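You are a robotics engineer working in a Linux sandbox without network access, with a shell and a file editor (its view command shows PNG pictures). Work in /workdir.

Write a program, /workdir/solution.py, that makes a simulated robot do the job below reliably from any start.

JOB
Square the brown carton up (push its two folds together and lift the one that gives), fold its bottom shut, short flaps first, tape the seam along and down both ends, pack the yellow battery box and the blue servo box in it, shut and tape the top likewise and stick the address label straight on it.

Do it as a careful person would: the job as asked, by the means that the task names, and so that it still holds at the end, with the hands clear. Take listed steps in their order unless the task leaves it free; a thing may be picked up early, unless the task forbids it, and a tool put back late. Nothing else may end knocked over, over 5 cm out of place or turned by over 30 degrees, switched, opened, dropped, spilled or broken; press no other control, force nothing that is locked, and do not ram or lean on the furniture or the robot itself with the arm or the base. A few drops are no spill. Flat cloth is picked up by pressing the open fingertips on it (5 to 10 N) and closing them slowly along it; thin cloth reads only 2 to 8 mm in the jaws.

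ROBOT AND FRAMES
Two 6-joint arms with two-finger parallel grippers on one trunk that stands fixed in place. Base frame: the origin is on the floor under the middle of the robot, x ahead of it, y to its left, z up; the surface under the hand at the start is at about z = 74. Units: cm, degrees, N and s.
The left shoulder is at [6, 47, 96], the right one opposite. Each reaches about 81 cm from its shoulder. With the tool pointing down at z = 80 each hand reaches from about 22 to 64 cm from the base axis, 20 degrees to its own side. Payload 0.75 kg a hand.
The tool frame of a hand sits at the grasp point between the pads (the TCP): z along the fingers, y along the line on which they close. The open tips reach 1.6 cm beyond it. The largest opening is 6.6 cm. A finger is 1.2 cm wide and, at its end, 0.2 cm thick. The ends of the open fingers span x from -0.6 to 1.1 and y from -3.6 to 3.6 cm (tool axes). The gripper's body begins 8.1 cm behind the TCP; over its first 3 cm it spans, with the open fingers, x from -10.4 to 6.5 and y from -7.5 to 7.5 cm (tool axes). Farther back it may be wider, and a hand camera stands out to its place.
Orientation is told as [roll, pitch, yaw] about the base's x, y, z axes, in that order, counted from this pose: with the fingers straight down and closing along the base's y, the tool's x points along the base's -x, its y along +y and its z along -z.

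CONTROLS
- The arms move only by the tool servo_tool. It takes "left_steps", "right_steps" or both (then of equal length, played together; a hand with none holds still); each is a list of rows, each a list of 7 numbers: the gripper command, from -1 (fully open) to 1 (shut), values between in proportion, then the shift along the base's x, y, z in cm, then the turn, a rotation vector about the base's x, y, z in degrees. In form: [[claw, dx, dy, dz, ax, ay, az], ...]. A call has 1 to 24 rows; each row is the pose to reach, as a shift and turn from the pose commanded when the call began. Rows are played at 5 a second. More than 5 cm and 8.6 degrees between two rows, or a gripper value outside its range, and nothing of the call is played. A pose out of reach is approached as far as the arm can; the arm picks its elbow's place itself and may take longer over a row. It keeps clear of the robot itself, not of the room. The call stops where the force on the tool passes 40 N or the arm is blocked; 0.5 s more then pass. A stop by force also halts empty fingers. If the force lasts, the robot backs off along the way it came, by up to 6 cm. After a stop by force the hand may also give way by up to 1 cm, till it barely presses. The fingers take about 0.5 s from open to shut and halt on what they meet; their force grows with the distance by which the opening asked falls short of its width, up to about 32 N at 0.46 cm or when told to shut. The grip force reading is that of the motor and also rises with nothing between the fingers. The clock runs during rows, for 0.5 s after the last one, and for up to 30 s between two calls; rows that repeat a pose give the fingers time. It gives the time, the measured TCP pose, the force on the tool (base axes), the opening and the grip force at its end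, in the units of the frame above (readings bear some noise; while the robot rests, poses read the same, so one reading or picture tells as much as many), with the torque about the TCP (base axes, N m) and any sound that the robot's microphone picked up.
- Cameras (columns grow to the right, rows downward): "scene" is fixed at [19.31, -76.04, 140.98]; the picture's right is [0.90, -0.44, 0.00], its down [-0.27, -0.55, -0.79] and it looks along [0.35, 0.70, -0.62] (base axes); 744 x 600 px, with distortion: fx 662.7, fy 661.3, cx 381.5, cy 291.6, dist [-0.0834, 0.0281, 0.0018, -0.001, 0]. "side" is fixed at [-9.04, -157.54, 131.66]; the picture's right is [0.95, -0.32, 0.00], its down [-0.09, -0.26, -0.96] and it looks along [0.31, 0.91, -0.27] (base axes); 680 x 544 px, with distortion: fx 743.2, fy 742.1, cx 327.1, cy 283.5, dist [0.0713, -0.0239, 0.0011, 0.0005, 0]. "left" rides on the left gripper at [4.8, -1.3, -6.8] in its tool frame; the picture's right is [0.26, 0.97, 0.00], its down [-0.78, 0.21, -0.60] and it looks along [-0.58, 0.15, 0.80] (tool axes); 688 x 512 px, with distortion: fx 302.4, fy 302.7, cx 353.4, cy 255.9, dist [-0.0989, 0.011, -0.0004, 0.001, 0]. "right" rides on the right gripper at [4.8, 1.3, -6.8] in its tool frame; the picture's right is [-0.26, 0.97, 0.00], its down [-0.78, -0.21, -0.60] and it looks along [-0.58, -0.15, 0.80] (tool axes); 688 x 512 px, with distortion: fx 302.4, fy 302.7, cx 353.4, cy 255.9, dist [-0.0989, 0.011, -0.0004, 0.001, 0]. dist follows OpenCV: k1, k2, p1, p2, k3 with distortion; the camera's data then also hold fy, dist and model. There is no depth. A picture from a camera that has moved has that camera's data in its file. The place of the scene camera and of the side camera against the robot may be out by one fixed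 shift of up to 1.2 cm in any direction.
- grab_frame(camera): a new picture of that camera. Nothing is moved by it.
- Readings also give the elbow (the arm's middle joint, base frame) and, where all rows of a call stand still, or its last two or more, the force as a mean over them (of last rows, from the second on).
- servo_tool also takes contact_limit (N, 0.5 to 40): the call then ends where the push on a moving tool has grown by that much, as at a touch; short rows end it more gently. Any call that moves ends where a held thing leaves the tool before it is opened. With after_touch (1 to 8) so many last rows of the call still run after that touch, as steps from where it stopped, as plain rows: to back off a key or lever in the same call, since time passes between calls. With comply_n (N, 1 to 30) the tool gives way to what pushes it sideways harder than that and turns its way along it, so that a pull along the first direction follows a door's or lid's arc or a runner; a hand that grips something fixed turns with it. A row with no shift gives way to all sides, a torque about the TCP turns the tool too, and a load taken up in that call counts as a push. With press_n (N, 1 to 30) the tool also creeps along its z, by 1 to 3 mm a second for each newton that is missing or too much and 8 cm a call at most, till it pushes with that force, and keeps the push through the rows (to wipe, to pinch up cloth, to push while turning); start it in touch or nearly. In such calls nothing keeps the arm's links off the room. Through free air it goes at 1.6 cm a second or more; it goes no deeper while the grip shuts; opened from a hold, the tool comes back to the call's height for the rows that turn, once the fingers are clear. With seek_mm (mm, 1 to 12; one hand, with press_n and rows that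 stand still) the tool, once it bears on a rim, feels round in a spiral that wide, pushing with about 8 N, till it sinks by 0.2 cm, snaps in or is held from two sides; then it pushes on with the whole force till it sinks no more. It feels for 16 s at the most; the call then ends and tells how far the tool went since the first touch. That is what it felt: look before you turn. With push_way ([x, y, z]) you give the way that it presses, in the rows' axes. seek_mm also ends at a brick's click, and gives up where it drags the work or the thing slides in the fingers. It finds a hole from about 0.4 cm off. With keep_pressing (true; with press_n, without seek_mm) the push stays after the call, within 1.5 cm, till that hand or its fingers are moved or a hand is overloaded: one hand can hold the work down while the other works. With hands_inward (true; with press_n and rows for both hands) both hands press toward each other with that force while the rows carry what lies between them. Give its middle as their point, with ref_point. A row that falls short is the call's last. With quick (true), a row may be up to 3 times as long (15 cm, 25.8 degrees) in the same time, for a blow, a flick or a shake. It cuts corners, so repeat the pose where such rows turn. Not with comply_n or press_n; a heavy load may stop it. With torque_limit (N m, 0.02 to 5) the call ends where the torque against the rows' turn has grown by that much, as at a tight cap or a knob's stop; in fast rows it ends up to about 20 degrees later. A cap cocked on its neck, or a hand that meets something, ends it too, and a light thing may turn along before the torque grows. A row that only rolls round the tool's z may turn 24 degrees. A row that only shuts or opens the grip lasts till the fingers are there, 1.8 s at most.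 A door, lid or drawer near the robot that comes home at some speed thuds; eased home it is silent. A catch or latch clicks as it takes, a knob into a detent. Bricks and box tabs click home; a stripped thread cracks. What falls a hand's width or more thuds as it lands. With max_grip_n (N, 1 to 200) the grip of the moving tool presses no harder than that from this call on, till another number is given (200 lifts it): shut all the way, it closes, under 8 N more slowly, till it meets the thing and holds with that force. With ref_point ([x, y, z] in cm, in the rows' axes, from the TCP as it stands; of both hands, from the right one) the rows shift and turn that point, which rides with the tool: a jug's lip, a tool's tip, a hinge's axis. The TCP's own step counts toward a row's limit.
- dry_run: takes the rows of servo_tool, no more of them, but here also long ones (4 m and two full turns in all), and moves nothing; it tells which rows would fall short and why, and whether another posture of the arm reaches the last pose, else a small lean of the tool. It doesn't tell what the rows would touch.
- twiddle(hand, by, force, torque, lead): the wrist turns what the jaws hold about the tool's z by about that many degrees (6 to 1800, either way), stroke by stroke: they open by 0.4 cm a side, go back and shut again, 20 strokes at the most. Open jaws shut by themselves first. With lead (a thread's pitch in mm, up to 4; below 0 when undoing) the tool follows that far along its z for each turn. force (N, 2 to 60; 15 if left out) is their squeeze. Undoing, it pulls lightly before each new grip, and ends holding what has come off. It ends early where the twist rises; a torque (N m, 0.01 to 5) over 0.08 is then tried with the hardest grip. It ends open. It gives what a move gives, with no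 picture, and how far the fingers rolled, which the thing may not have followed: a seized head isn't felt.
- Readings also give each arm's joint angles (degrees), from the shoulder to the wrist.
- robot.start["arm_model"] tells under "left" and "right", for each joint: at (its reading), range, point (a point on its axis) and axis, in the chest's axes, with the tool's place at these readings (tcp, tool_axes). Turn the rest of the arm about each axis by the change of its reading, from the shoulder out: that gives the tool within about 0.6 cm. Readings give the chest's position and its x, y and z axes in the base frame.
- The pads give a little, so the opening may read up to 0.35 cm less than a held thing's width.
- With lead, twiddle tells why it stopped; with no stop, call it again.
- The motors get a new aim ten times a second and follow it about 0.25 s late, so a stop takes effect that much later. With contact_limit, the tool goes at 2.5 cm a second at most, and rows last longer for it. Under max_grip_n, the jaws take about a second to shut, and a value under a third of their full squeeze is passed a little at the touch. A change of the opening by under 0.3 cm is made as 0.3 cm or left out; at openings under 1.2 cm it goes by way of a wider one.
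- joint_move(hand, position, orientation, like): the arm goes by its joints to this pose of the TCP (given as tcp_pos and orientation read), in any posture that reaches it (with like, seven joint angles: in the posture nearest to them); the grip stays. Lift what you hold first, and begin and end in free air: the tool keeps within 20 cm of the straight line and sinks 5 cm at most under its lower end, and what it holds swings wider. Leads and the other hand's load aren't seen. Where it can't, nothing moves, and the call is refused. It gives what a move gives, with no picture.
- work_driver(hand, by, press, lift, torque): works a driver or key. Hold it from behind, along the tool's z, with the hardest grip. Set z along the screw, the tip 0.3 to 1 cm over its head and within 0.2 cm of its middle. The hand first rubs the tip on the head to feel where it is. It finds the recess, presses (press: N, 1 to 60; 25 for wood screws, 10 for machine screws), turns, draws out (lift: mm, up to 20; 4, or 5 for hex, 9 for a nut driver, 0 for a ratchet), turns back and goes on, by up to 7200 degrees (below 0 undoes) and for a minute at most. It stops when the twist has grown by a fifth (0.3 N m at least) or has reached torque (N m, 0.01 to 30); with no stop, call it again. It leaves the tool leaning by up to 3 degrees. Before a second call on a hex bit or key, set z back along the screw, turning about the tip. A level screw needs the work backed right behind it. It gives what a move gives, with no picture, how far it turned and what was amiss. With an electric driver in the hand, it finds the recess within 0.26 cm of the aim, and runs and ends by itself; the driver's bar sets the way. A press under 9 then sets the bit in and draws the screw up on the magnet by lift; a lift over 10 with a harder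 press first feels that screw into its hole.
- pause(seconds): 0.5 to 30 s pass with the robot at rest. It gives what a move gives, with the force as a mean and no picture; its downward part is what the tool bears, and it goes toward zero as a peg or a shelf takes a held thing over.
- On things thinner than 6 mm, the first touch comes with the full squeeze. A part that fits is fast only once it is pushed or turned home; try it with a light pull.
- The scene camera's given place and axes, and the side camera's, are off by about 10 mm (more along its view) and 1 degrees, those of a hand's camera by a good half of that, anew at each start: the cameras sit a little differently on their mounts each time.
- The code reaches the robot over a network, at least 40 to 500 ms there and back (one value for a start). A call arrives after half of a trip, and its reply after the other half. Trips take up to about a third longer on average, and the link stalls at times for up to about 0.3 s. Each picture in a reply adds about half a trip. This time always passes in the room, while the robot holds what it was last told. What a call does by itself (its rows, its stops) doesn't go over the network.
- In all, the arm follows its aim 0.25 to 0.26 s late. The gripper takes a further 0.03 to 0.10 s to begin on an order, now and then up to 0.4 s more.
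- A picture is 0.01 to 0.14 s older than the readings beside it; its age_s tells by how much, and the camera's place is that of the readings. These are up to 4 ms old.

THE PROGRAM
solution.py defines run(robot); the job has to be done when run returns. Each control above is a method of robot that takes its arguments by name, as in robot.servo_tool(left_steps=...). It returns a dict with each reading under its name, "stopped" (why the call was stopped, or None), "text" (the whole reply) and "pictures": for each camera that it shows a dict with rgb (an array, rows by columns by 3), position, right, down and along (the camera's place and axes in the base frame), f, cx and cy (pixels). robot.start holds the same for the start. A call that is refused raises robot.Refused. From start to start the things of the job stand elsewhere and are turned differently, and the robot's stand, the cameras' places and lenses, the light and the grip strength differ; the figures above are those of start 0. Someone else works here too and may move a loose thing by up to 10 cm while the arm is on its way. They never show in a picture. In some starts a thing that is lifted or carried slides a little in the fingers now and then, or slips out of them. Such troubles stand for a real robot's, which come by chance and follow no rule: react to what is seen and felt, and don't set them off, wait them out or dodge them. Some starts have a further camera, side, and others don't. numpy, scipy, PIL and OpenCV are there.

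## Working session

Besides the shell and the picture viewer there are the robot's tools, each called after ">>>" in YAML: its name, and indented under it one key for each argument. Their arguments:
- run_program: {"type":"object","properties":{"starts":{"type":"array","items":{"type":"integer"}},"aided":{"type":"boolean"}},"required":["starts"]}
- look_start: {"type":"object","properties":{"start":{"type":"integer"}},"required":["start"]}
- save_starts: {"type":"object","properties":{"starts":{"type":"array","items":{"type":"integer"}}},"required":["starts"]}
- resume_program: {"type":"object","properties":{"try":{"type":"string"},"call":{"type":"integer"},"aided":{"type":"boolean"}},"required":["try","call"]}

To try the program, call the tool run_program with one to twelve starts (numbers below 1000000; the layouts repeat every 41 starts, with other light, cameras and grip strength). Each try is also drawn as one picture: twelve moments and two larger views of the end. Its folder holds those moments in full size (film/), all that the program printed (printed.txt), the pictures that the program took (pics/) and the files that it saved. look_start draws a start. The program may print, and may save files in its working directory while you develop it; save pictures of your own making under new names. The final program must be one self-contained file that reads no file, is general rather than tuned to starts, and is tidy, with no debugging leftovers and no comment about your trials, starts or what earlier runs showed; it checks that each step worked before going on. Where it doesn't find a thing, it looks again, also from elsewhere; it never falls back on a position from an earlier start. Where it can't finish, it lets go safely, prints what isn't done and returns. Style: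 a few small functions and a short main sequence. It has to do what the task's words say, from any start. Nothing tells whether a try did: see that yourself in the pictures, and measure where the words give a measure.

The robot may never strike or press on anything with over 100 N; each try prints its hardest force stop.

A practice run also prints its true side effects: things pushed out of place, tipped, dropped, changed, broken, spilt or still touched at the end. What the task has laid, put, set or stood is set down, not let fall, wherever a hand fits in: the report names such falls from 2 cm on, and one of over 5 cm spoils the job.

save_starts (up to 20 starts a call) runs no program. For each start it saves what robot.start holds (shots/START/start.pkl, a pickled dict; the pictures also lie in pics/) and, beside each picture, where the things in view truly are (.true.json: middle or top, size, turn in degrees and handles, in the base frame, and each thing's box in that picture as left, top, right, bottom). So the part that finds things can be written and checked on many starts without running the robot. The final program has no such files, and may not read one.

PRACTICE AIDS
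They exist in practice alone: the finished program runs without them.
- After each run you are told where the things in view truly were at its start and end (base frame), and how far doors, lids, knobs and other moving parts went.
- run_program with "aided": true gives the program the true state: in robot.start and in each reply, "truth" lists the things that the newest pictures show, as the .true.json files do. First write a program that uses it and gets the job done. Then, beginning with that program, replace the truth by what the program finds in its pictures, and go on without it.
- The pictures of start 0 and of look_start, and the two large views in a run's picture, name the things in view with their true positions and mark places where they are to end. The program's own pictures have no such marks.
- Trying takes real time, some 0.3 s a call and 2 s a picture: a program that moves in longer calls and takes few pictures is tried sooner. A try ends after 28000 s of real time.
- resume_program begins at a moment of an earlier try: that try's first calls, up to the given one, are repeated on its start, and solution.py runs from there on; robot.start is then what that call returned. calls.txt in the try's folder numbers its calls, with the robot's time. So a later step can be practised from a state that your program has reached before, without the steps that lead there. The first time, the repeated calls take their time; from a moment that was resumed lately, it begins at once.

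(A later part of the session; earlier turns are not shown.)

```bash
cd /workdir && cat src/h_tape.py; cat src/d_things.py
```

```text
# ---------------------------------------------------------------- taping

ROLLER = np.array([14.15, -5.05, 2.9])      # on the gun
ROLL = np.concatenate([ring((3.3, 0.9), 3.8, 5.4), ring((3.3, 0.9), 5.4, 5.3), ring((3.3, 0.9), 5.4, 0.5)[[6, 9, 10]]])
SEAT = np.array([45, -5, 0, 0, 0.0])        # the lifted gun swings in the fingers till it rests on the hand


def in_hand(seat, points):
    """The gun's axes and these points of it in the tool's frame; seat: its swing, its twist and its shift."""
    axes = FLIP @ DOWN @ turn(Y, seat[0]) @ turn(X, seat[1])
    return axes, (points - (-6.1, -1.7, 2) + seat[2:]) @ axes.T - 2.1 * UP


def see_seat(bot):
    """Looks how the gun sits in the right hand."""
    view = photo(bot, bot.R)
    keep('hang', [view])  #DEV
    p, R = view.hand
    seat, score = fit([view], lambda x: np.array([p + in_hand(seat, ROLL)[1] @ R.T for seat in x]), SEAT,
                      (4, 3, 0.7, 0.15, 0.4), 4000, 0.3)
    print('   seat', seat, round(score, 2))  #DEV
    if score < 0.5 or bot.R.width < 1.6:
        raise Trouble('the gun does not sit in the hand as it should')
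    return seat


def swinging(gun, angle):
    """The hand's pose when the gun is lifted by that angle with its front end on the table."""
    return (gun.at(*GUN_GRIP) + 20 * (1 - cos(angle)) * gun.u + 20 * sin(angle) * UP,
            turn(UP, gun.pose[2]) @ DOWN @ FLIP)


def lift_gun(bot):
    """The right hand lifts the gun in a light grip, so that it swings into its seat, and again if it slips out."""
    for _ in range(3):
        try:
            gun = grip_gun(bot, 180, 12)
            bot.check(bot.go({bot.R: [swinging(gun, a) for a in (15, 30, 45, 55)]}, step=1.2))
            bot.grip(bot.R, SHUT)
            bot.check(bot.move(bot.R, bot.R.aim + 13 * UP, free=True))
            return
        except Trouble as trouble:
            print(trouble)
            failed(bot)  #DEV
            withdraw(bot, bot.R)
    raise Trouble('the gun does not stay in the fingers')


def lay_gun(bot):
    gun = Frame(bot.parking['gun'])
    p, R = swinging(gun, 50)
    bot.travel({bot.R: (p + 14 * UP, R, SHUT)})
    bot.reach({bot.R: [(p + 3 * UP,)]})
    bot.check(bot.go({bot.R: [swinging(gun, a) for a in (45, 30, 15, 2)]}, step=0.8))
    let_go(bot, bot.R, 4.6)
    bot.places['gun'] = gun.pose


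def rolling(carton, seat, u, up, tilt, v=0.0, skew=0.0):
    """The hand's pose when the gun's roller is at this place from the middle of the seam, its handle tilted up."""
    axes, roller = in_hand(seat, ROLLER)
    R = turn(UP, skew) @ turn(carton.v, tilt) @ np.column_stack([carton.u, UP, -carton.v]) @ axes.T
    return carton.at(u, v, carton.rim + CARD + up) - R @ roller, R, SHUT


def run_tape(bot, carton):
    """Rolls a strip up the far end, along the seam and down the near end, and cuts it."""
    def roll(*stops, step=0.6):
        """Tells whether tape was heard to come off the roll."""
        bot.heard = ''
        for stop in stops:  #DEV
            bot.check(bot.go({R: [rolling(carton, seat, *stop)]}, step=step, sweep=3))
            gt(bot, '')  #DEV
        return 'rip' in bot.heard

    L, R = bot.arms
    bot.carton = carton  #DEV
    bot.travel({R: rolling(carton, SEAT, 15, 7, 78, -12)})
    bot.reach({R: [rolling(carton, SEAT, 15, 5, 78)]})
    seat = see_seat(bot)
    bot.seat = seat  #DEV
    for u in (8.4, 7.6, 6.8):
        bot.reach({R: [rolling(carton, seat, 14.5, -4.5, 78)]}, step=1.5)
        if roll((u, -4.5, 78), (u - 0.3, -3.5, 78), (u - 0.3, -1.5, 78), (u, 0.3, 78)):
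            break
        roll((14.5, 0, 78))
    else:
        raise Trouble('the tape does not take hold')
    roll((9.4, 1.6, 78), (8.4, 1.2, 78))
    if not roll((8.4, -1, 78), (0.5, -1, 75)):
        raise Trouble('no tape comes off along the seam')
    bot.taped, bot.flaps[[RIGHT, LEFT]] = True, 90
    bot.check(bot.go({L: [holding_down(carton, *stop) for stop in ((*HOLD, 1), (-4, 5, 1), (-1, 5.2, 1), (-1, 5.2, -3))]},
                     step=0.7))
    gt(bot, 'L aside')  #DEV
    roll((-5, -0.8, 72), (-11, -0.8, 72), (-12.5, 0.7, 72), (-13.5, 0.7, 60), (-14, 0.7, 45), (-14, 0.5, 28), step=1)
    roll((-14, -1.2, 28, 0.9, 5), (-11.5, -1.3, 28, 0.9, 5))
    for u, *askew in ((-9.7, 0.9, 5), (-9.1, 0.9, 5), (-9.1, 2.5, 16), (-8.5, 1.7, 11)):
        if roll((u, -1.3, 28, *askew)):     # pushed against the wall, the gun gives sideways in the fingers
            break
    end = -3.6 if carton.rim == ON_FLAPS else -2.7
    roll((u, -1.8, 28, *askew), (u + 0.2, end, 28, *askew))
    roll((-14, end, 28, *askew), (-17.5, -1, 40), (-17.5, 5, 60), step=1)
    roll((-5, 8, 78, -20), step=2.5)


def see_tape(bot, carton):
    """How far down both ends the strip runs unbroken from the middle of the seam; below 0 it ends before the rim."""
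    half = np.r_[0:9.3:0.25, 11.3:18.4:0.25]
    along, v = np.meshgrid(np.r_[-half[::-1], half], (-5, -4.5, -4, 4, 4.5, 5, -1, -0.5, 0, 0.5, 1))
    down = np.abs(along) - LENGTH / 2 - CARD
    points = (carton.at(0, 0, carton.rim + CARD) + v[..., None] * carton.v - np.maximum(down, 0)[..., None] * UP
              + np.clip(along, -LENGTH / 2 - CARD, LENGTH / 2 + CARD)[..., None] * carton.u)
    contrast = 0
    make_way(bot, bot.R)
    for end in (1, -1):
        view, = look(bot, bot.R, carton.at(end * LENGTH / 2, 0, carton.rim - 1), 23 - 2 * end,
                     0.3 * carton.v - (1.05 * end + 0.15) * carton.u - UP)
        cv2.imwrite(f'{bot.robot.calls}_leg{end}.png', view.rgb[..., ::-1])  #DEV
        colour = np.log(view.sample(cv2.GaussianBlur(view.rgb, (0, 0), 1), points) + 8.0)
        warmth = colour[..., 0] - colour[..., 2]
        step = ndimage.median_filter(np.median(warmth[6:], 0) - np.median(warmth[:6], 0), 5)
        contrast = np.maximum(contrast, step * (end * along[0] > -LENGTH / 2))
    print('   tape', contrast[::5], [down[0, (contrast < 0.12) & (along[0] * end > 0)].min(initial=8).round(1) for end in (1, -1)])  #DEV
    return down[0, contrast < 0.12].min(initial=8)


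def shut_and_tape(bot):
    if not bot.taped and min(bot.flaps) > 80:
        bot.flaps[[RIGHT, LEFT]] = 50       # let go before they were taped, they have sprung back
    if bot.L.busy: bot.flaps[[RIGHT, LEFT]] = 89  #DEV
    carton = shut_long_flaps(bot)
    ck(bot, 'mid')  #DEV
    lift_gun(bot)
    try:
        run_tape(bot, carton)
    except Trouble:
        bot.R.rest()
        bot.move(bot.R, point(bot.R.aim, 112) - 4 * carton.v, step=1.5, free=True)
        raise
    finally:
        lay_gun(bot)
    withdraw(bot, bot.L)
    carton = see_standing(bot)
    leg = see_tape(bot, carton)
    if leg < 3.5:
        bot.taped = leg > -9
        raise Trouble('the tape does not run along the seam and down both ends')


# ---------------------------------------------------------------- the things

CARD, FLAP = 0.35, 7.0
LENGTH, WIDTH, HEIGHT = 20.0, 14.0, 9.1         # inside the carton
BOXES = {'yellow': (11.0, 3.5, 3.5), 'blue': (7.0, 4.8, 2.8)}


def tube(corner_angle, upper, lower=None):
    """The carton's faces about its middle, its length along x. Flaps go round from the one at -y, 0 is straight."""
    a = np.radians(corner_angle)
    side = np.column_stack([np.cos(a), np.sin(a), 0 * a])
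    corner, faces = -LENGTH / 2 * X - WIDTH / 2 * side, []
    for k, way in enumerate((X + 0 * side, side, -X + 0 * side, -side)):
        length, half = (WIDTH, HEIGHT / 2 - CARD) if k % 2 else (LENGTH, HEIGHT / 2)
        out = np.cross(way, UP)
        faces.append(face(corner + CARD * out - half * UP, length * way, 2 * half * UP))
        for end, flaps in ((UP, upper), (-UP, lower)):
            if flaps is not None:
                c, s = (f(np.radians(flaps))[..., k, None] for f in (np.cos, np.sin))
                faces.append(face(corner + 0.3 * way + half * end + CARD * (c * out + s * end),
                                  (length - 0.6) * way, FLAP * (c * end - s * out)))
        corner = corner + length * way
    return np.stack(faces, 1)


def lying_carton(x):
    """x: the middle of the long wall on the table, its heading, the corner angle and that of the flap nearest on top."""
    a = x[:, 3, None, None]
    along, up, across = np.moveaxis(tube(x[:, 3], np.zeros(4), x[:, 4:] * [0, 0, 1, 0]), -1, 0)
    return placed(np.stack([along + WIDTH / 2 * cos(a), across, up + WIDTH / 2 * sin(a) + CARD], -1), x)


def flat_carton(x):
    return lying_carton(np.column_stack([x, np.tile((2, 0), (len(x), 1))]))


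def ring(middle, radius, height):
    corners = [point(middle, height) + radius * heading(a) for a in range(0, 361, 24)]
    return np.array([face(a, b - a, 0.02 * unit(np.cross(UP, b - a))) for a, b in zip(corners, corners[1:])])


HANDLE, HUB = block((12.4, 2.2, 3.2), (-9.0, -1.7), 1.3), ring((3.3, 0.9), 3.75, 5.5)
GUN = np.concatenate([HANDLE, HUB, ring((3.3, 0.9), 5.3, 5.4)])
LABEL = block((7.6, 11.4, 7.5))[:1]
FEEDER = np.concatenate([LABEL, block((11.8, 10.9, 7.4), (0, 2.95))])


def tint(view, colour):
    """How much each pixel has that colour, from 0 to 1."""
    r, g, b = np.moveaxis(np.log(cv2.GaussianBlur(view.rgb, (0, 0), 1).astype(np.float32) + 8), -1, 0)
    lead = {'yellow': g - b - 2.5 * np.abs(r - g) - 0.06, 'blue': b - r - 0.28, 'red': r - 2 * g + b - 0.3}[colour]
    return np.clip(lead / 0.15, 0, 1) * (view.rgb.max(2) > 45)


def spots(views, colour, outlines, turns):
    """The two likeliest poses at which these level outlines are filled with that colour."""
    points = grid(Plan.low, Plan.high, TABLE + outlines[0][0, 2], 3)
    plan, scores = mosaic(views, [tint(v, colour) for v in views], points).astype(np.float32), []
    for angle in turns:
        inside = np.zeros((121, 121), np.float32)
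        for outline in outlines:
            cv2.fillConvexPoly(inside, np.round(60 + 3 * outline @ turn(UP, angle).T)[:, :2].astype(np.int32), 1)
        around = cv2.dilate(inside, np.ones((9, 9))) - inside
        scores.append(cv2.filter2D(plan, -1, inside / inside.sum() - 0.5 * around / around.sum(),
                                   borderType=cv2.BORDER_CONSTANT))
    scores, out = np.array(scores), []
    while len(out) < 2 and scores.max() > 0.25:
        k, i, j = np.unravel_index(scores.argmax(), scores.shape)
        out.append((*points[i, j, :2], turns[k]))
        scores[:, np.linalg.norm(points - points[i, j], axis=-1) < 7] = 0
    return out


def best_fit(views, faces, guesses, least=0.6):
    """The pose at which these faces fit best, tried from each guess; None where none fits well."""
    def near(guess):
        return fit(views, lambda x: placed(faces, x), guess, (0.6, 0.6, 6), 600, 0.8)

    fits = [near(guess) for guess in guesses]
    fits += [near(pose) for pose, _ in fits]
    print('   fits', *[f'{x} {s:.2f}' for x, s in sorted(fits, key=lambda f: -f[1])[:1]], np.array([s for _, s in fits]))  #DEV
    pose, score = max(fits, key=lambda f: f[1], default=(None, 0))
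    return pose if score > least else None


def find_box(views, colour, foot=0.0):
    faces = block(BOXES[colour], foot=foot)
    return best_fit(views, faces, spots(views, colour, faces[:1], range(0, 180, 10)), 0.9)


def find_gun(views):
    return best_fit(views, GUN, spots(views, 'red', [HANDLE[0], HUB[:, 0]], range(-60, 61, 5)))


def find_label(views):
    rough = fit([Plan(views, 7.5)], lambda x: placed(FEEDER[:2], x), (56, 12, -90), (5, 8, 14), 12000)[0]
    return best_fit(views, FEEDER, [rough + shift for shift in (0, 2.5 * X, -2.5 * X, 2.5 * Y, -2.5 * Y)])


def find_edge(views):
    """Where the wood of the table begins, ahead of the robot."""
    points = grid((16, -40), (39, 8), TABLE, 2.5)
    warmth = mosaic(views, [np.log((v.rgb[..., 0] + np.float32(8)) / (v.rgb[..., 2] + np.float32(8))) for v in views], points)
    steps = np.convolve(np.median(warmth, axis=0), [1, 1, 1, 0, -1, -1, -1], 'valid')
    return points[0, steps.argmax() + 3, 0]


def find_flat_carton(views):
    rough = fit([Plan(views, 1)], flat_carton, (40, -9, -90), (7, 8, 28), 20000)[0]
    pose, score = fit(views, flat_carton, rough, (0.4, 0.4, 1.5), 300)
    print('   carton', rough, pose, score)  #DEV
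    return pose if score > 0.64 else None
```

```bash
cd /workdir && cat src/a_base.py
```

```text
"""Sets up a flat carton, tapes its bottom, packs two boxes, tapes its top and sticks the label on.

Lengths are in cm, angles in degrees. A hand's pose is the point between its fingertips and its tool axes.
"""
import contextlib
import functools
import itertools

import cv2
import numpy as np
from scipy import ndimage
from scipy.optimize import least_squares
from scipy.spatial.transform import Rotation

X, Y, UP = np.eye(3)
DOWN = np.diag([-1.0, 1.0, -1.0])       # tool axes with the fingers straight down
FLIP = np.diag([-1.0, -1.0, 1.0])       # half a roll of the hand
OPEN, SHUT = 6.6, 0.0                   # openings of the fingers
TABLE = 74.0
TIP = 1.6                               # from the TCP to the fingertips
FRICTION = np.array([0.17, 0.38, 0.45, 0.15, 0.3, 0.15])    # by how much each joint trails its command, unloaded
SAG = np.array([0, 1.6, -0.2, 0, 0, 0])                     # and by how much it hangs below it
JOINT_MIN = np.array([-175, -104, 16, -175, -105, -175])
JOINT_MAX = np.array([175, 70, 178, 175, 126, 175])
FINGER = np.array([[-0.6, 0, 0], [1.1, 0, 0], [-0.6, 0.3, 0], [1.1, 0.3, 0],       # from its inner face
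                   [3.2, 0, -7], [-3.2, 0, -7], [3.2, 1.9, -7], [-3.2, 1.9, -7]])
PALM = np.array([[x, y, z] for x, half, z in ((1.5, 7.5, -9.7), (-1.5, 7.5, -9.7), (6.5, 2.5, -8.2), (-10.4, 2.1, -11),
                                              (-7, 2.1, -9.7), (0, 3, -21)) for y in (-half, 0, half)])


class Trouble(Exception):
    """A step did not work."""


# ---------------------------------------------------------------- geometry

def unit(v):
    v = np.asarray(v, float)
    return v / np.linalg.norm(v)


def spin(vector):
    """The rotation matrix of a rotation vector."""
    return cv2.Rodrigues(np.radians(np.asarray(vector, float)))[0]


def turn(axis, angle):
    return spin(unit(axis) * angle)


def rotvec(R):
    return np.degrees(Rotation.from_matrix(R).as_rotvec())


def wrap(angle, period=360):
    return (angle + period / 2) % period - period / 2


def heading(angle):
    return turn(UP, angle) @ X


def bearing(v):
    return np.degrees(np.arctan2(v[1], v[0]))


def point(xy, z):
    return np.array([xy[0], xy[1], z], float)


def tool(z, y):
    """Tool axes with the fingers along z, closing along y."""
    z = unit(z)
    y = unit(np.asarray(y, float) - z * np.dot(y, z))
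    return np.column_stack([np.cross(y, z), y, z])


def slant(way, dip):
    """Tool axes with the fingers pointing that way and dipped below the level, the camera underneath."""
    return tool(cos(dip) * unit(way) - sin(dip) * UP, np.cross(UP, way))


def hand_points(p, R, opening=OPEN):
    """Points on the outside of a hand."""
    finger = np.concatenate([a + np.linspace(0, 1, 6)[:, None] * (b - a)
                             for a, b in zip(FINGER[[1, 0, 3, 2]], FINGER[4:])]) + opening / 2 * Y
    return p + np.concatenate([finger, finger * [1, -1, 1], PALM]) @ R.T


def extent(R, opening, way):
    """How far the fingertips stand out that way from the point between them."""
    tips = FINGER[:4] + opening / 2 * Y
    return (np.concatenate([tips, tips * [1, -1, 1]]) @ R.T @ way).max()


def cos(angle):
    return np.cos(np.radians(angle))


def sin(angle):
    return np.sin(np.radians(angle))


class Frame:
    """A place on the table, with the axes u (its heading) and v (to the left of that)."""

    def __init__(self, pose):
        self.pose = np.array(pose, float)
        self.u, self.v = heading(pose[2]), heading(pose[2] + 90)

    def at(self, u, v, height):
        return point(self.pose, TABLE + height) + u * self.u + v * self.v

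    def local(self, points):
        return (points - self.at(0, 0, 0)) @ np.column_stack([self.u, self.v, UP])


# ---------------------------------------------------------------- the arms

class Arm:
    """One arm: its kinematics, where it truly is (p, R), and where it was last sent (aim, aim_R)."""

    def __init__(self, side):
        self.side = side
        self.mirror = np.array([1, 1, 1, 1, 1, 1] if side == 'right' else [-1, 1, 1, -1, 1, -1])
        self.shoulder = np.array([6, -47 * self.mirror[0], 96.0])
        self.offset = np.zeros(6)       # true joint angles less the readings
        self.mount = np.zeros(6)        # shift and turn of the hand camera on its mount
        self.grip = OPEN
        self.busy = False               # holding the carton down

    def forward(self, q):
        a = q * self.mirror
        upper = spin(a[0] * UP) @ spin(a[1] * Y)
        fore = upper @ spin(a[2] * Y)
        R = fore @ spin(a[3] * UP) @ spin(a[4] * Y) @ spin(a[5] * UP)
        return self.shoulder + upper @ [5.95, 0, 30] + 30 * fore[:, 2] + (20 + TIP) * R[:, 2], R

    def wrist(self, p, R):
        """Where the wrist is at a pose, from the shoulder."""
        return p - (20 + TIP) * R[:, 2] - self.shoulder

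    def joints(self, p, R, near=None):
        """The joint angles for a pose, or None beyond reach."""
        w = self.wrist(p, R)
        waist, r, upper = bearing(w), np.hypot(w[0], w[1]), np.hypot(5.95, 30)
        c = (w @ w - upper ** 2 - 900) / (60 * upper)
        if abs(c) > 1:
            return None
        bend, crank = np.arccos(c), np.arctan2(5.95, 30)
        lift = np.degrees(np.arctan2(r, w[2]) - np.arctan2(30 * np.sin(bend), upper + 30 * np.cos(bend)) - crank)
        elbow = np.degrees(bend + crank)
        M = (spin(waist * UP) @ spin((lift + elbow) * Y)).T @ R
        pitch = np.degrees(np.arccos(np.clip(M[2, 2], -1, 1)))
        q = np.array([waist, lift, elbow, bearing(M[:, 2]), pitch, bearing(M[2] * [-1, 1, 1])])
        both = [wrap(q) * self.mirror, wrap(q + [0, 0, 0, 180, -2 * pitch, 180]) * self.mirror]
        return both[0] if near is None else near + min(wrap(np.array(both) - near), key=lambda d: np.abs(d).sum())

    def slack(self, p, R):
        """How far the nearest joint is from its end at this pose; below 0 it is out of reach."""
        q = self.joints(p, R)
        return -99.0 if q is None else min(np.min(q - JOINT_MIN), np.min(JOINT_MAX - q))

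    def ease(self, poses, q=None):
        """How far the joints keep from their ends, and the wrist from locking straight, on a way through the poses."""
        least = 99
        for p, R, *_ in poses:
            q = self.joints(p, R, q)
            if q is None:
                return -99
            least = min(least, *(q - JOINT_MIN), *(JOINT_MAX - q), abs(q[4]) - 8)
        return least

    def easier(self, p, R):
        """These tool axes or the same rolled half a turn, whichever twists the wrist less."""
        return min(R, R @ FLIP, key=lambda axes: 999 if self.slack(p, axes) < -90 else abs(self.joints(p, axes)[5]))

    def arc(self, end, n):
        """Joint angles that turn evenly to the end ones, with the arm raised where the hand would swing low."""
        t, start = np.linspace(0, 1, n + 1)[:, None], self.q + self.offset
        for rise in range(0, 25, 3):
            angles = start + t * (end - start) - rise * np.sin(np.pi * t) * np.eye(6)[1]
            lowest = np.array([hand_points(*self.forward(q))[:, 2].min() for q in angles])
            if lowest.min() > min(lowest[0], lowest[-1], 100) - 0.7:
                break
        return angles[1:]

    def true_pose(self, q, p, R, offset):
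        """Where a pose that is read at these joint angles truly is."""
        (p0, R0), (p1, R1) = self.forward(q), self.forward(q + offset)
        return p + p1 - p0, R1 @ R0.T @ R

    def read(self, reply):
        r = {k[len(self.side) + 1:]: v for k, v in reply.items() if k.startswith(self.side + '_')}
        R = Rotation.from_euler('xyz', r['orientation'], degrees=True).as_matrix() @ DOWN
        self.q = np.delete(np.array(r['joint angles'], float), 2)
        self.reading = (self.q, np.array(r['tcp_pos']) + TIP * R[:, 2], R)
        self.p, self.R = self.true_pose(*self.reading, self.offset)
        self.force = np.array(r.get('mean force', r['force']), float)
        self.width = r['width']

    def rest(self):
        """After a stop, aim and command are where the hand is."""
        self.aim, self.aim_R = self.p, self.R
        self.told, self.told_R = self.reading[1:]
        self.last, self.lead = self.q + self.offset, np.zeros(6)

    def trim(self):
        """In free air, the next move makes up for what the hand misses its aim by."""
        self.told = self.told + self.p - self.aim
        self.told_R = self.R @ self.aim_R.T @ self.told_R
        self.last = self.q + self.offset

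    def commands(self, path):
        """What to tell the arm for a path: less the joints' offsets and sag, and ahead by what friction holds back."""
        out = []
        for p, R, grip in path:
            q = self.joints(p, R, self.last)
            if q is None:
                raise Trouble(f'the {self.side} hand cannot reach {np.round(p)}')
            band = FRICTION + 0.52 * (sin(q[1] + 11) + sin(q[1] + q[2])) * np.eye(6)[1]
            self.lead = np.clip(self.lead + 8 * band * (q - self.last), -band, band)
            out.append((*self.forward(q - self.offset - SAG + self.lead), grip))
            self.last = q
        return out

    def rows(self, commands):
        """Rows for servo_tool, counted from what the arm was last told."""
        tcp, R0 = self.told - TIP * self.told_R[:, 2], self.told_R
        self.told, self.told_R = commands[-1][:2]
        return [[float(v) for v in (1 - 2 * grip / OPEN, *(p - TIP * R[:, 2] - tcp), *rotvec(R @ R0.T))]
                for p, R, grip in commands]


def interpolate(starts, goals, step, sweep):
    """For each arm, evenly spaced poses from its start through its goals; the arms pass their goals together."""
    paths, now = {arm: [] for arm in goals}, starts
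    for k in range(max(map(len, goals.values()))):
        to = {}
        for arm, stops in goals.items():
            stop = tuple(stops[min(k, len(stops) - 1)]) + (None,) * 3
            to[arm] = [old if new is None else new for old, new in zip(now[arm], stop)]
        turns = {arm: rotvec(to[arm][1] @ now[arm][1].T) for arm in goals}
        need = max(max(np.linalg.norm(to[arm][0] - now[arm][0]) / step, np.linalg.norm(turns[arm]) / sweep)
                   for arm in goals)
        for t in np.linspace(0, 1, max(1, int(np.ceil(need - 1e-6))) + 1)[1:]:
            for arm in goals:
                (p, R, _), (p1, _, grip) = now[arm], to[arm]
                paths[arm].append((p + t * (p1 - p), spin(t * turns[arm]) @ R, grip))
        now = to
    return paths


class Bot:
    """Moves both arms, in true coordinates."""

    def __init__(self, robot):
        self.robot = robot
        self.places, self.parking = {}, {}      # where things were last seen, and where they are out of the way
        self.edge = None                        # where the table begins, along x
        self.corner, self.flaps = 2, np.zeros(4)    # the angles of the carton's corners and of its upper flaps
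        self.rim = None                         # how high the carton's rim is, once it stands
        self.taped = False                      # whether tape holds its upper flaps
        self.heard = ''
        self.L, self.R = self.arms = Arm('left'), Arm('right')
        self.note(robot.start)
        for arm in self.arms:
            arm.rest()

    def note(self, reply):
        self.reply = reply
        self.heard += ''.join(line for line in reply['text'].splitlines() if line.startswith('heard'))
        for arm in self.arms:
            arm.read(reply)

    def pause(self, seconds=0.5):
        self.note(self.robot.pause(seconds=seconds))

    def play(self, paths, free=False, **options):
        """Plays a path for each arm. Gives the reason of a stop, or None."""
        commands = interpolate({arm: (arm.told, arm.told_R, arm.grip) for arm in paths},
                               {arm: arm.commands(path) for arm, path in paths.items()}, 4.5, 8)
        for arm, path in paths.items():
            arm.aim, arm.aim_R, arm.grip = path[-1]
        for i in range(0, max(map(len, commands.values())), 24):
            rows = {arm.side + '_steps': arm.rows(c[i:i + 24]) for arm, c in commands.items()}
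            self.note(self.robot.servo_tool(**rows, **options))
            why = self.reply['stopped']
            if why or 'out of reach' in self.reply['text']:
                self.recover(self.arms if why else paths, paths)
                return why or 'out of reach'
        if free:
            for arm in paths:
                arm.trim()
        return None

    def recover(self, stopped, moving):
        """A stop takes the commands back to where the hands are; a hand that held the carton down presses again."""
        holds = {arm: [(arm.aim, arm.aim_R)] for arm in stopped if arm.busy and arm not in moving}
        for arm in stopped:
            arm.rest()
        if holds:
            self.go(holds, step=0.7)

    def go(self, goals, step=2.5, sweep=5.5, **options):
        """Straight moves through goals = {arm: [(p, R, grip), ...]}; what is None or left out stays."""
        starts = {arm: (arm.aim, arm.aim_R, arm.grip) for arm in goals}
        return self.play(interpolate(starts, goals, step, sweep), **options)

    def move(self, arm, p=None, R=None, grip=None, **options):
        return self.go({arm: [(p, R, grip)]}, **options)

    def check(self, why):
        if why:
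            raise Trouble(f'a move was cut short ({why})')

    def travel(self, goals, like=None):
        """A move through free air to goals = {arm: (p, R, grip)}, in the usual posture or one like those angles."""
        ends = {arm: arm.joints(p, R, like) for arm, (p, R, _) in goals.items()}
        if any(q is None for q in ends.values()):
            raise Trouble('a pose is out of reach')
        for arm, q in ends.items():
            if q[4] * (arm.q + arm.offset)[4] < 0:
                self.bend_wrist(arm, q)
        n = int(max(np.abs(q - arm.q) @ [1.5, 1.5, 1.2, 0.7, 0.7, 0.7] for arm, q in ends.items()) / 6) + 3
        self.check(self.play({arm: [(*arm.forward(q), goals[arm][2]) for q in arm.arc(ends[arm], n)] for arm in goals},
                             free=True))

    def bend_wrist(self, arm, end):
        """Goes toward these joint angles till the wrist is bent their way; the straight wrist is passed by joints."""
        angles = arm.arc(end, 30)
        bend = angles[:, 4] * np.sign(end[4])
        if bend[0] < -10:
            self.check(self.play({arm: [(*arm.forward(q), arm.grip) for q in angles[bend < -10]]}))
        q = angles[bend >= min(10, bend[-1])][0] - arm.offset
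        p, R = arm.forward(q)
        self.note(self.robot.joint_move(hand=arm.side, position=(p - TIP * R[:, 2]).tolist(),
                                        orientation=Rotation.from_matrix(R @ DOWN).as_euler('xyz', degrees=True).tolist(),
                                        like=np.insert(q, 2, 0).tolist()))
        print('   hop', q, arm.q, self.reply['text'][:80].replace('\n', ' '))  #DEV
        arm.rest()
        arm.told, arm.told_R = p, R

    def reach(self, goals, **options):
        """A straight move through free air that ends exactly at its goals."""
        self.check(self.go(goals, free=True, **options))
        for _ in range(2):
            off = [arm for arm in goals if np.linalg.norm(arm.aim - arm.p) > 0.2]
            if off:
                self.check(self.go({arm: [()] for arm in off}, free=True))

    def bear(self, arm, force):
        """The hand goes on down until it pushes with that force, or nearly so where the arm is soft."""
        gone = 0
        while gone == 0 or (gone < 3.5 and arm.force[2] < force - 0.5):
            step = np.clip((force - arm.force[2]) / 20, 0.25, 0.7)
            gone += step
            self.check(self.move(arm, arm.aim - step * UP, step=0.5))
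        if arm.force[2] < force / 2:
            raise Trouble('the hand meets nothing to press on')

    def sink(self, arm, p, most, give):
        """The hand comes down by small steps, that much past p at most, till what it meets holds it back by give."""
        lag, force = np.clip(arm.p[2] - arm.aim[2], 0, 0.25) + give, max(arm.force[2], 0) + 12
        for height in np.arange(0.5, -most, -0.44 * give):
            if self.move(arm, p + height * UP) or arm.p[2] - arm.aim[2] > lag or arm.force[2] > force:
                break
        print('   landed', arm.side, (arm.p - p)[2].round(2), 'aim', round(height, 2), 'lag', round(lag, 2), 'F', round(force - 12), arm.force[2])  #DEV

    def land(self, arm, p, most=1.3):
        """The hand comes down on what is expected at p. Gives how much higher that was."""
        self.reach({arm: [(p + 1.6 * UP,), (p + 0.9 * UP,)]}, step=1)
        self.sink(arm, p, most, 0.5)
        return (arm.p - p) * UP

    def feel(self, arm, p):
        """The hand lands at p and lifts off again. Gives how much higher than p it has landed."""
        higher = self.land(arm, p)
        self.reach({arm: [(p + higher + 0.9 * UP,)]}, step=0.7)
        return higher

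    def grip(self, arm, opening, force=200):
        """Moves only the fingers; what slides between them on the way does not end that. Gives their opening."""
        for _ in range(10):
            why = self.play({arm: [(arm.aim, arm.aim_R, opening)] * 6}, max_grip_n=force)
            if 'held thing' not in (why or ''):
                break
        self.check(why)
        return arm.width
```

```bash
cd /workdir && ls runs/125_start231 | tail -30; tail -60 runs/125_start231/log.txt | cut -c1-260
```

```text
81_look.pk
82_look.pk
83_look.pk
84_look.pk
85_look.pk
86_look.pk
87_look.pk
90_ck_s10_T2346.9.pk
91_look.pk
92_look.pk
930_fail_scene.png
931_fail_side.png
932_fail_left.png
933_fail_right.png
93_look.pk
94_look.pk
95_look.pk
96_look.pk
97_look.pk
988_fail_scene.png
989_fail_side.png
98_look.pk
990_fail_left.png
991_fail_right.png
99_look.pk
calls.txt
film.png
log.txt
printed.txt
solution.py
   fits [ 41.24 -35.52  33.1 ] 0.68 [0.68 0.26 0.68 0.24]
   seen gun [ 41.24 -35.52  33.1 ] err [0.03 3.52] -7.2 z 76.7
   fits [ 40.94 -35.82  35.63] 0.38 [0.37 0.38]
   fits [ 41.84 -39.49  20.82] 0.39 [0.39 0.39]
   fits [ 40.16 -38.05  17.35] 0.31 [0.31 0.29]
   fits []
   fits [ 41.88 -39.45  23.61] 0.50 [0.5  0.49]
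   fits [ 41.18 -35.54  33.18] 0.68 [0.68 0.24 0.68 0.26]
   seen gun [ 41.18 -35.54  33.18] err [-0.04  3.5 ] -7.1 z 76.7
   fits [ 40.93 -35.92  35.57] 0.37 [0.37 0.36]
   fits [ 39.01 -40.18  23.11] 0.32 [0.32 0.27]
   fits [ 37.19 -31.5   58.64] 0.34 [0.34 0.32]
   fits []
   fits [ 41.86 -39.43  23.44] 0.50 [0.5 0.5]
   fits [ 41.14 -35.63  32.98] 0.67 [0.67 0.26 0.66 0.24]
   seen gun [ 41.14 -35.63  32.98] err [-0.08  3.41] -7.3 z 76.7
   fits [ 40.85 -35.96  35.35] 0.36 [0.36 0.36]
   fits [ 41.77 -39.5   19.79] 0.38 [0.34 0.38]
   fits [ 37.38 -31.62  50.65] 0.35 [0.34 0.35]
   fits [ 41.9  -39.44  23.74] 0.47 [0.47 0.44 0.47 0.45]
   fits []
   fits [ 41.12 -35.65  32.91] 0.65 [0.59 0.24 0.65 0.26]
   seen gun [ 41.12 -35.65  32.91] err [-0.1   3.39] -7.4 z 76.7
the gun is not where it was seen
FAILED at ['909 grip_gun']
[1266]  L(-3.7 -2.4 9.7) lag(-0.9 1.0 -3.4) F(-0 0 16) R(4.9 0.5 24.6) lag(-0.0 0.1 -0.3) F(4 8 1) btf=89 ftf=90 ltf=96 rtf=95 C(34.1 -18.5 78.7) 158 t90
   fits [ 40.35 -38.08  19.31] 0.31 [0.31 0.31]
   fits [ 40.35 -37.9   17.58] 0.30 [0.3  0.28]
   fits [ 28.65 -42.17 -32.09] 0.48 [0.46 0.48 0.46 0.48]
   fits []
   fits [ 41.14 -35.61  32.93] 0.69 [0.69 0.2  0.69 0.25]
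   seen gun [ 41.14 -35.61  32.93] err [-0.08  3.43] -7.3 z 76.7
   fits [ 40.87 -36.03  35.2 ] 0.38 [0.36 0.38]
   fits [ 37.52 -38.37  24.32] 0.35 [0.31 0.35]
   fits [ 40.2  -38.05  17.53] 0.33 [0.33 0.3 ]
   fits []
   fits [ 41.83 -39.52  22.86] 0.51 [0.51 0.5 ]
   fits [ 41.19 -35.53  33.12] 0.65 [0.62 0.31 0.65 0.32]
   seen gun [ 41.19 -35.53  33.12] err [-0.03  3.51] -7.2 z 76.7
   fits [ 40.97 -35.92  35.66] 0.36 [0.36 0.36]
   fits [ 40.59 -37.94  19.52] 0.31 [0.31 0.28]
   fits [ 40.24 -38.01  17.49] 0.31 [0.31 0.28]
   fits []
   fits [ 41.85 -39.47  22.9 ] 0.51 [0.51 0.42 0.5  0.48]
   fits [ 41.17 -35.56  33.01] 0.72 [0.7  0.25 0.72 0.25]
   seen gun [ 41.17 -35.56  33.01] err [-0.05  3.48] -7.3 z 76.7
   fits [ 40.85 -35.96  35.31] 0.39 [0.39 0.39]
   fits [ 39.01 -40.23  23.32] 0.30 [0.3  0.25]
   fits [ 40.15 -38.06  17.2 ] 0.31 [0.31 0.3 ]
   fits []
   fits [ 41.87 -39.38  23.43] 0.51 [0.5  0.51]
   fits [ 41.21 -35.52  33.02] 0.71 [0.71 0.27 0.71 0.26]
   seen gun [ 41.21 -35.52  33.02] err [-0.01  3.52] -7.3 z 76.7
the gun is not where it was seen
FAILED at ['909 grip_gun']
[1343]  L(-3.7 -2.4 9.7) lag(-0.9 1.0 -3.4) F(-0 0 16) R(5.1 0.5 24.1) lag(-0.2 0.2 0.2) F(-3 -7 -2) btf=89 ftf=90 ltf=96 rtf=95 C(34.1 -18.5 78.7) 158 t90
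the gun does not stay in the fingers
FAILED at ['1700 shut_and_tape', '1612 lift_gun']
[1347]  L(-3.7 -2.4 9.7) lag(-0.9 1.0 -3.4) F(-0 0 16) R(5.1 0.5 24.1) lag(0.0 0.0 0.0) F(-3 -7 -2) btf=89 ftf=90 ltf=96 rtf=95 C(34.1 -18.5 78.7) 158 t90
GAVE UP
```

```bash
cd /workdir && grep -n "held thing\|left the" runs/12[0-5]_start*/log.txt | cut -c1-200 | head -60
```

```text
runs/121_start139/log.txt:105:    ![374] stopped in row 1 (left hand): the held thing left the tool; the commanded pose is now the  stopped in row 1 (left hand): the held thing left the tool; the comm
runs/121_start212/log.txt:120:    ![437] stopped in row 2 (left hand): the held thing left the tool; the commanded pose is now the  stopped in row 2 (left hand): the held thing left the tool; the comm
runs/121_start212/log.txt:125:    ![451] stopped in row 2 (right hand): the held thing left the tool; the commanded pose is now the stopped in row 2 (right hand): the held thing left the tool; the com
runs/124_start208/log.txt:105:    ![381] stopped in row 2 (right hand): the held thing left the tool; the commanded pose is now the stopped in row 2 (right hand): the held thing left the tool; the com
runs/124_start208/log.txt:219:    ![735] stopped in row 3 (right hand): the held thing left the tool; the commanded pose is now the stopped in row 3 (right hand): the held thing left the tool; the com
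runs/124_start209/log.txt:24:    ![101] stopped in row 5 (right hand): the held thing left the tool; the commanded pose is now the stopped in row 5 (right hand): the held thing left the tool; the comm
runs/124_start209/log.txt:25:a move was cut short (stopped in row 5 (right hand): the held thing left the tool; the commanded pose is now the measured one)
runs/124_start209/log.txt:37:    ![153] stopped in row 4 (left hand): the held thing left the tool; the commanded pose is now the  stopped in row 4 (left hand): the held thing left the tool; the comma
runs/124_start209/log.txt:38:a move was cut short (stopped in row 4 (left hand): the held thing left the tool; the commanded pose is now the measured one)
runs/124_start209/log.txt:122:    ![438] stopped in row 2 (right hand): the held thing left the tool; the commanded pose is now the stopped in row 2 (right hand): the held thing left the tool; the com
runs/124_start209/log.txt:238:    ![791] stopped in row 2 (right hand): the held thing left the tool; the commanded pose is now the stopped in row 2 (right hand): the held thing left the tool; the com
runs/124_start209/log.txt:239:    ![792] stopped in row 1 (right hand): the held thing left the tool; the commanded pose is now the stopped in row 1 (right hand): the held thing left the tool; the com
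runs/124_start212/log.txt:101:    ![369] stopped in row 2 (left hand): the held thing left the tool; the commanded pose is now the  stopped in row 2 (left hand): the held thing left the tool; the comm
runs/124_start212/log.txt:102:    ![370] stopped in row 1 (left hand): the held thing left the tool; the commanded pose is now the  stopped in row 1 (left hand): the held thing left the tool; the comm
runs/124_start212/log.txt:107:    ![385] stopped in row 1 (right hand): the held thing left the tool; the commanded pose is now the stopped in row 1 (right hand): the held thing left the tool; the com
runs/124_start212/log.txt:220:    ![736] stopped in row 2 (right hand): the held thing left the tool; the commanded pose is now the stopped in row 2 (right hand): the held thing left the tool; the com
runs/124_start212/log.txt:221:    ![737] stopped in row 1 (right hand): the held thing left the tool; the commanded pose is now the stopped in row 1 (right hand): the held thing left the tool; the com
runs/124_start212/log.txt:222:    ![738] stopped in row 1 (right hand): the held thing left the tool; the commanded pose is now the stopped in row 1 (right hand): the held thing left the tool; the com
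runs/124_start212/log.txt:223:    ![739] stopped in row 1 (right hand): the held thing left the tool; the commanded pose is now the stopped in row 1 (right hand): the held thing left the tool; the com
runs/124_start216/log.txt:29:    ![127] stopped in row 6 (left hand): the held thing left the tool; the commanded pose is now the  stopped in row 6 (left hand): the held thing left the tool; the comma
runs/124_start216/log.txt:30:a move was cut short (stopped in row 6 (left hand): the held thing left the tool; the commanded pose is now the measured one)
runs/124_start216/log.txt:203:    ![692] stopped in row 4 (left hand): the held thing left the tool; the commanded pose is now the  stopped in row 4 (left hand): the held thing left the tool; the comm
runs/124_start216/log.txt:204:    ![693] stopped in row 2 (left hand): the held thing left the tool; the commanded pose is now the  stopped in row 2 (left hand): the held thing left the tool; the comm
runs/124_start216/log.txt:205:    ![694] stopped in row 2 (left hand): the held thing left the tool; the commanded pose is now the  stopped in row 2 (left hand): the held thing left the tool; the comm
runs/124_start216/log.txt:210:    ![708] stopped in row 2 (right hand): the held thing left the tool; the commanded pose is now the stopped in row 2 (right hand): the held thing left the tool; the com
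runs/124_start222/log.txt:110:    ![398] stopped in row 2 (left hand): the held thing left the tool; the commanded pose is now the  stopped in row 2 (left hand): the held thing left the tool; the comm
runs/124_start222/log.txt:115:    ![412] stopped in row 2 (right hand): the held thing left the tool; the commanded pose is now the stopped in row 2 (right hand): the held thing left the tool; the com
runs/124_start222/log.txt:224:    ![751] stopped in row 1 (left hand): the held thing left the tool; the commanded pose is now the  stopped in row 1 (left hand): the held thing left the tool; the comm
runs/124_start222/log.txt:229:    ![765] stopped in row 2 (right hand): the held thing left the tool; the commanded pose is now the stopped in row 2 (right hand): the held thing left the tool; the com
runs/124_start223/log.txt:133:    ![493] stopped in row 2 (left hand): the held thing left the tool; the commanded pose is now the  stopped in row 2 (left hand): the held thing left the tool; the comm
runs/124_start223/log.txt:138:    ![508] stopped in row 2 (right hand): the held thing left the tool; the commanded pose is now the stopped in row 2 (right hand): the held thing left the tool; the com
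runs/124_start223/log.txt:139:    ![509] stopped in row 2 (right hand): the held thing left the tool; the commanded pose is now the stopped in row 2 (right hand): the held thing left the tool; the com
runs/124_start223/log.txt:140:    ![510] stopped in row 1 (right hand): the held thing left the tool; the commanded pose is now the stopped in row 1 (right hand): the held thing left the tool; the com
runs/124_start223/log.txt:141:    ![511] stopped in row 3 (right hand): the held thing left the tool; the commanded pose is now the stopped in row 3 (right hand): the held thing left the tool; the com
runs/124_start223/log.txt:249:    ![845] stopped in row 2 (left hand): the held thing left the tool; the commanded pose is now the  stopped in row 2 (left hand): the held thing left the tool; the comm
runs/124_start224/log.txt:101:    ![381] stopped in row 2 (left hand): the held thing left the tool; the commanded pose is now the  stopped in row 2 (left hand): the held thing left the tool; the comm
runs/124_start224/log.txt:217:    ![739] stopped in row 4 (left hand): the held thing left the tool; the commanded pose is now the  stopped in row 4 (left hand): the held thing left the tool; the comm
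runs/124_start224/log.txt:222:    ![754] stopped in row 3 (right hand): the held thing left the tool; the commanded pose is now the stopped in row 3 (right hand): the held thing left the tool; the com
runs/124_start232/log.txt:100:    ![370] stopped in row 2 (right hand): the held thing left the tool; the commanded pose is now the stopped in row 2 (right hand): the held thing left the tool; the com
runs/124_start233/log.txt:96:    ![368] stopped in row 2 (left hand): the held thing left the tool; the commanded pose is now the  stopped in row 2 (left hand): the held thing left the tool; the comma
runs/124_start233/log.txt:97:    ![369] stopped in row 6 (left hand): the held thing left the tool; the commanded pose is now the  stopped in row 6 (left hand): the held thing left the tool; the comma
runs/124_start233/log.txt:158:    ![540] stopped in row 5 (right hand): the held thing left the tool; the commanded pose is now the stopped in row 5 (right hand): the held thing left the tool; the com
runs/124_start233/log.txt:159:a move was cut short (stopped in row 5 (right hand): the held thing left the tool; the commanded pose is now the measured one)
runs/124_start233/log.txt:247:    ![805] stopped in row 5 (right hand): the held thing left the tool; the commanded pose is now the stopped in row 5 (right hand): the held thing left the tool; the com
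runs/124_start233/log.txt:248:a move was cut short (stopped in row 5 (right hand): the held thing left the tool; the commanded pose is now the measured one)
runs/124_start233/log.txt:273:    ![884] stopped in row 3 (right hand): the held thing left the tool; the commanded pose is now the stopped in row 3 (right hand): the held thing left the tool; the com
runs/124_start233/log.txt:274:    ![885] stopped in row 1 (right hand): the held thing left the tool; the commanded pose is now the stopped in row 1 (right hand): the held thing left the tool; the com
runs/125_start225/log.txt:102:    ![368] stopped in row 2 (right hand): the held thing left the tool; the commanded pose is now the stopped in row 2 (right hand): the held thing left the tool; the com
runs/125_start231/log.txt:108:    ![408] stopped in row 2 (left hand): the held thing left the tool; the commanded pose is now the  stopped in row 2 (left hand): the held thing left the tool; the comm
runs/125_start231/log.txt:113:    ![422] stopped in row 2 (right hand): the held thing left the tool; the commanded pose is now the stopped in row 2 (right hand): the held thing left the tool; the com
runs/125_start231/log.txt:224:    ![761] stopped in row 4 (left hand): the held thing left the tool; the commanded pose is now the  stopped in row 4 (left hand): the held thing left the tool; the comm
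runs/125_start231/log.txt:229:    ![776] stopped in row 4 (right hand): the held thing left the tool; the commanded pose is now the stopped in row 4 (right hand): the held thing left the tool; the com
runs/125_start231/log.txt:285:    ![929] stopped in row 5 (right hand): the held thing left the tool; the commanded pose is now the stopped in row 5 (right hand): the held thing left the tool; the com
runs/125_start231/log.txt:286:a move was cut short (stopped in row 5 (right hand): the held thing left the tool; the commanded pose is now the measured one)
runs/125_start234/log.txt:216:    ![728] stopped in row 6 (left hand): the held thing left the tool; the commanded pose is now the  stopped in row 6 (left hand): the held thing left the tool; the comm
runs/125_start234/log.txt:217:    ![729] stopped in row 3 (left hand): the held thing left the tool; the commanded pose is now the  stopped in row 3 (left hand): the held thing left the tool; the comm
runs/125_start234/log.txt:222:    ![743] stopped in row 2 (right hand): the held thing left the tool; the commanded pose is now the stopped in row 2 (right hand): the held thing left the tool; the com
runs/125_start236/log.txt:115:    ![406] stopped in row 2 (right hand): the held thing left the tool; the commanded pose is now the stopped in row 2 (right hand): the held thing left the tool; the com
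runs/125_start236/log.txt:200:    ![672] stopped in row 7 (right hand): the held thing left the tool; the commanded pose is now the stopped in row 7 (right hand): the held thing left the tool; the com
runs/125_start236/log.txt:201:a move was cut short (stopped in row 7 (right hand): the held thing left the tool; the commanded pose is now the measured one)
```

```bash
cd /workdir && grep -n "^a move was cut short (stopped in row.*held thing" -A1 -B3 runs/1[012][0-9]_start*/log.txt | grep -v "^--" | grep "FAILED\|cut short" | cut -c1-190 | sed 's/the held thing left.*//' | head -70; sed -n 190,206p runs/125_start236/log.txt | cut -c1-220; sed -n 278,292p runs/125_start231/log.txt | cut -c1-220
```

```text
runs/115_start139/log.txt:25:a move was cut short (stopped in row 7 (right hand): 
runs/115_start139/log.txt-26-FAILED at ['1030 park_boxes', '1018 park_box', '981 pick_box', '306 check']
runs/115_start145/log.txt:25:a move was cut short (stopped in row 6 (right hand): 
runs/115_start145/log.txt-26-FAILED at ['1030 park_boxes', '1018 park_box', '981 pick_box', '306 check']
runs/118_start139/log.txt:252:a move was cut short (stopped in row 18 (right hand): 
runs/118_start139/log.txt-253-FAILED at ['310 check']
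runs/118_start216/log.txt:25:a move was cut short (stopped in row 7 (right hand): 
runs/118_start216/log.txt-26-FAILED at ['1035 park_boxes', '1026 park_box', '998 put_box', '310 check']
runs/124_start209/log.txt:25:a move was cut short (stopped in row 5 (right hand): 
runs/124_start209/log.txt-26-FAILED at ['1043 park_boxes', '1031 park_box', '994 pick_box', '314 check']
runs/124_start209/log.txt:38:a move was cut short (stopped in row 4 (left hand): 
runs/124_start209/log.txt-39-FAILED at ['1043 park_boxes', '1036 park_box', '1006 put_box', '314 check']
runs/124_start216/log.txt:30:a move was cut short (stopped in row 6 (left hand): 
runs/124_start216/log.txt-31-FAILED at ['1043 park_boxes', '1031 park_box', '994 pick_box', '314 check']
runs/124_start233/log.txt:159:a move was cut short (stopped in row 5 (right hand): 
runs/124_start233/log.txt-160-FAILED at ['1688 shut_and_tape', '1600 lay_gun', '314 check']
runs/124_start233/log.txt:248:a move was cut short (stopped in row 5 (right hand): 
runs/124_start233/log.txt-249-FAILED at ['1825 pack_blue', '1807 pack_box', '994 pick_box', '314 check']
runs/125_start231/log.txt:286:a move was cut short (stopped in row 5 (right hand): 
runs/125_start231/log.txt-287-FAILED at ['1708 shut_and_tape', '1619 lay_gun', '346 reach', '315 check']
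runs/125_start236/log.txt:201:a move was cut short (stopped in row 7 (right hand): 
runs/125_start236/log.txt-202-FAILED at ['1841 pack_yellow', '1827 pack_box', '1005 pick_box', '315 check']
runs/125_start236/log.txt:223:a move was cut short (stopped in row 7 (right hand): 
runs/125_start236/log.txt-224-FAILED at ['1845 pack_blue', '1830 pack_box', '1799 lower_box', '315 check']
runs/125_start240/log.txt:207:a move was cut short (stopped in row 6 (right hand): 
runs/125_start240/log.txt-208-FAILED at ['1845 pack_blue', '1827 pack_box', '1005 pick_box', '315 check']
runs/125_start242/log.txt:247:a move was cut short (stopped in row 7 (right hand): 
runs/125_start242/log.txt-248-FAILED at ['315 check']
[640] turned R(-5.6 -1.4 13.3) lag(-0.1 0.3 0.0) F(1 -0 3) C(31.1 -16.5 78.9) 125 t90
   standing [ 36.74 -12.09 -55.54  92.65   0.54  -0.14   1.65   1.25] 0.89
[651] seen R(-8.4 -9.6 23.7) lag(-0.2 0.1 0.3) F(6 -3 -0) C(31.1 -16.5 78.7) 125 t90
CKPT s7 call 652 time 1330.0
== 8 packing the yellow box (t=1330)
   standing [ 36.74 -12.13 -55.3   92.26   0.65   0.07   1.49   1.  ] 0.91
[660] seen R(-8.5 -9.2 23.9) lag(-0.0 -0.3 0.1) F(4 -2 1) C(31.1 -16.5 78.7) 125 t90
   fits [ 48.19 -42.97  20.1 ] 1.85 [1.85 1.85 1.85 1.85]
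   seen yellow [ 48.19 -42.97  20.1 ] err [-0.23 -0.08] -0.5 z 75.7
   fits [ 48.33 -42.91  20.01] 1.62 [1.62 1.62]
    ![672] stopped in row 7 (right hand): the held thing left the tool; the commanded pose is now the stopped in row 7 (right hand): the held thing left the tool; the commanded pose is now the measured one
a move was cut short (stopped in row 7 (right hand): the held thing left the tool; the commanded pose is now the measured one)
FAILED at ['1841 pack_yellow', '1827 pack_box', '1005 pick_box', '315 check']
[672]  C(31.1 -16.5 78.7) 125 t90
   standing [ 36.79 -12.15 -55.41  92.74  -1.19   3.57   1.8   -0.81] 0.9
[686] seen C(31.1 -16.5 78.7) 125 t90
   fits [ 48.14 -42.8   23.62] 1.83 [1.83 0.39 1.83 0.39]
[915]  aim(-9.7 0.9 -1.8) hand(-10.1 1.2 -1.6) true(-11.4 -0.0 -3.0) rot(2 -3 -7) F(-7 0 -2) w 2.31 q(-87 68 65) C(0.1 -0.1) 1 90 90 90 90
[917]  aim(-9.5 0.9 -2.7) hand(-10.0 1.2 -2.6) true(-11.4 0.0 -4.1) rot(1 -3 -7) F(-6 -0 1) w 2.31 q(-88 68 67) C(0.1 -0.1) 1 90 90 90 90
[919]  aim(-14.0 0.9 -2.7) hand(-13.4 1.1 -2.3) true(-14.6 -0.1 -3.6) rot(1 -3 -6) F(6 -5 -3) w 2.31 q(-84 72 63) C(0.1 -0.1) 1 90 90 90 90
[921]  aim(-17.5 -0.0 -1.0) hand(-16.5 0.2 -0.6) true(-17.7 -0.0 -1.5) rot(0 0 -6) F(1 1 -9) w 2.31 q(-72 71 55) C(0.1 -0.1) 1 90 90 90 90
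    ![922]  heard: snap
[923]  aim(-17.5 -0.0 5.0) hand(-17.0 0.1 5.3) true(-18.2 -0.2 5.0) rot(-1 0 -5) F(-1 -1 -8) w 2.28 q(-51 61 37) C(0.1 -0.1) 1 90 90 90 90
[925]  aim(-5.0 -20.0 8.0) hand(-4.5 -19.9 8.5) true(-5.8 -20.2 8.5) rot(-0 -0 -5) F(1 2 -8) w 2.28 q(13 61 -38) C(0.1 -0.1) 1 90 90 90 90
    ![929] stopped in row 5 (right hand): the held thing left the tool; the commanded pose is now the stopped in row 5 (right hand): the held thing left the tool; the commanded pose is now the measured one
a move was cut short (stopped in row 5 (right hand): the held thing left the tool; the commanded pose is now the measured one)
FAILED at ['1708 shut_and_tape', '1619 lay_gun', '346 reach', '315 check']
[930]  L(-0.5 4.9 9.7) lag(-0.5 0.3 -2.3) F(4 -3 10) btf=90 ftf=90 ltf=96 rtf=95 C(34.4 -19.1 78.7) 160 t90
   standing [ 36.44 -12.32 -20.76  92.79  90.    99.58  90.    98.69] 0.84
[952] seen btf=90 ftf=90 ltf=96 rtf=95 C(34.4 -19.1 78.7) 160 t90
[960] L across L(-3.4 -2.0 9.7) lag(-1.1 0.7 -3.4) F(-4 3 17) btf=90 ftf=90 ltf=96 rtf=95 C(34.4 -19.1 78.7) 160 t90
   standing [ 36.55 -12.19 -20.93  92.99  90.    99.58  90.    98.69] 0.8
```

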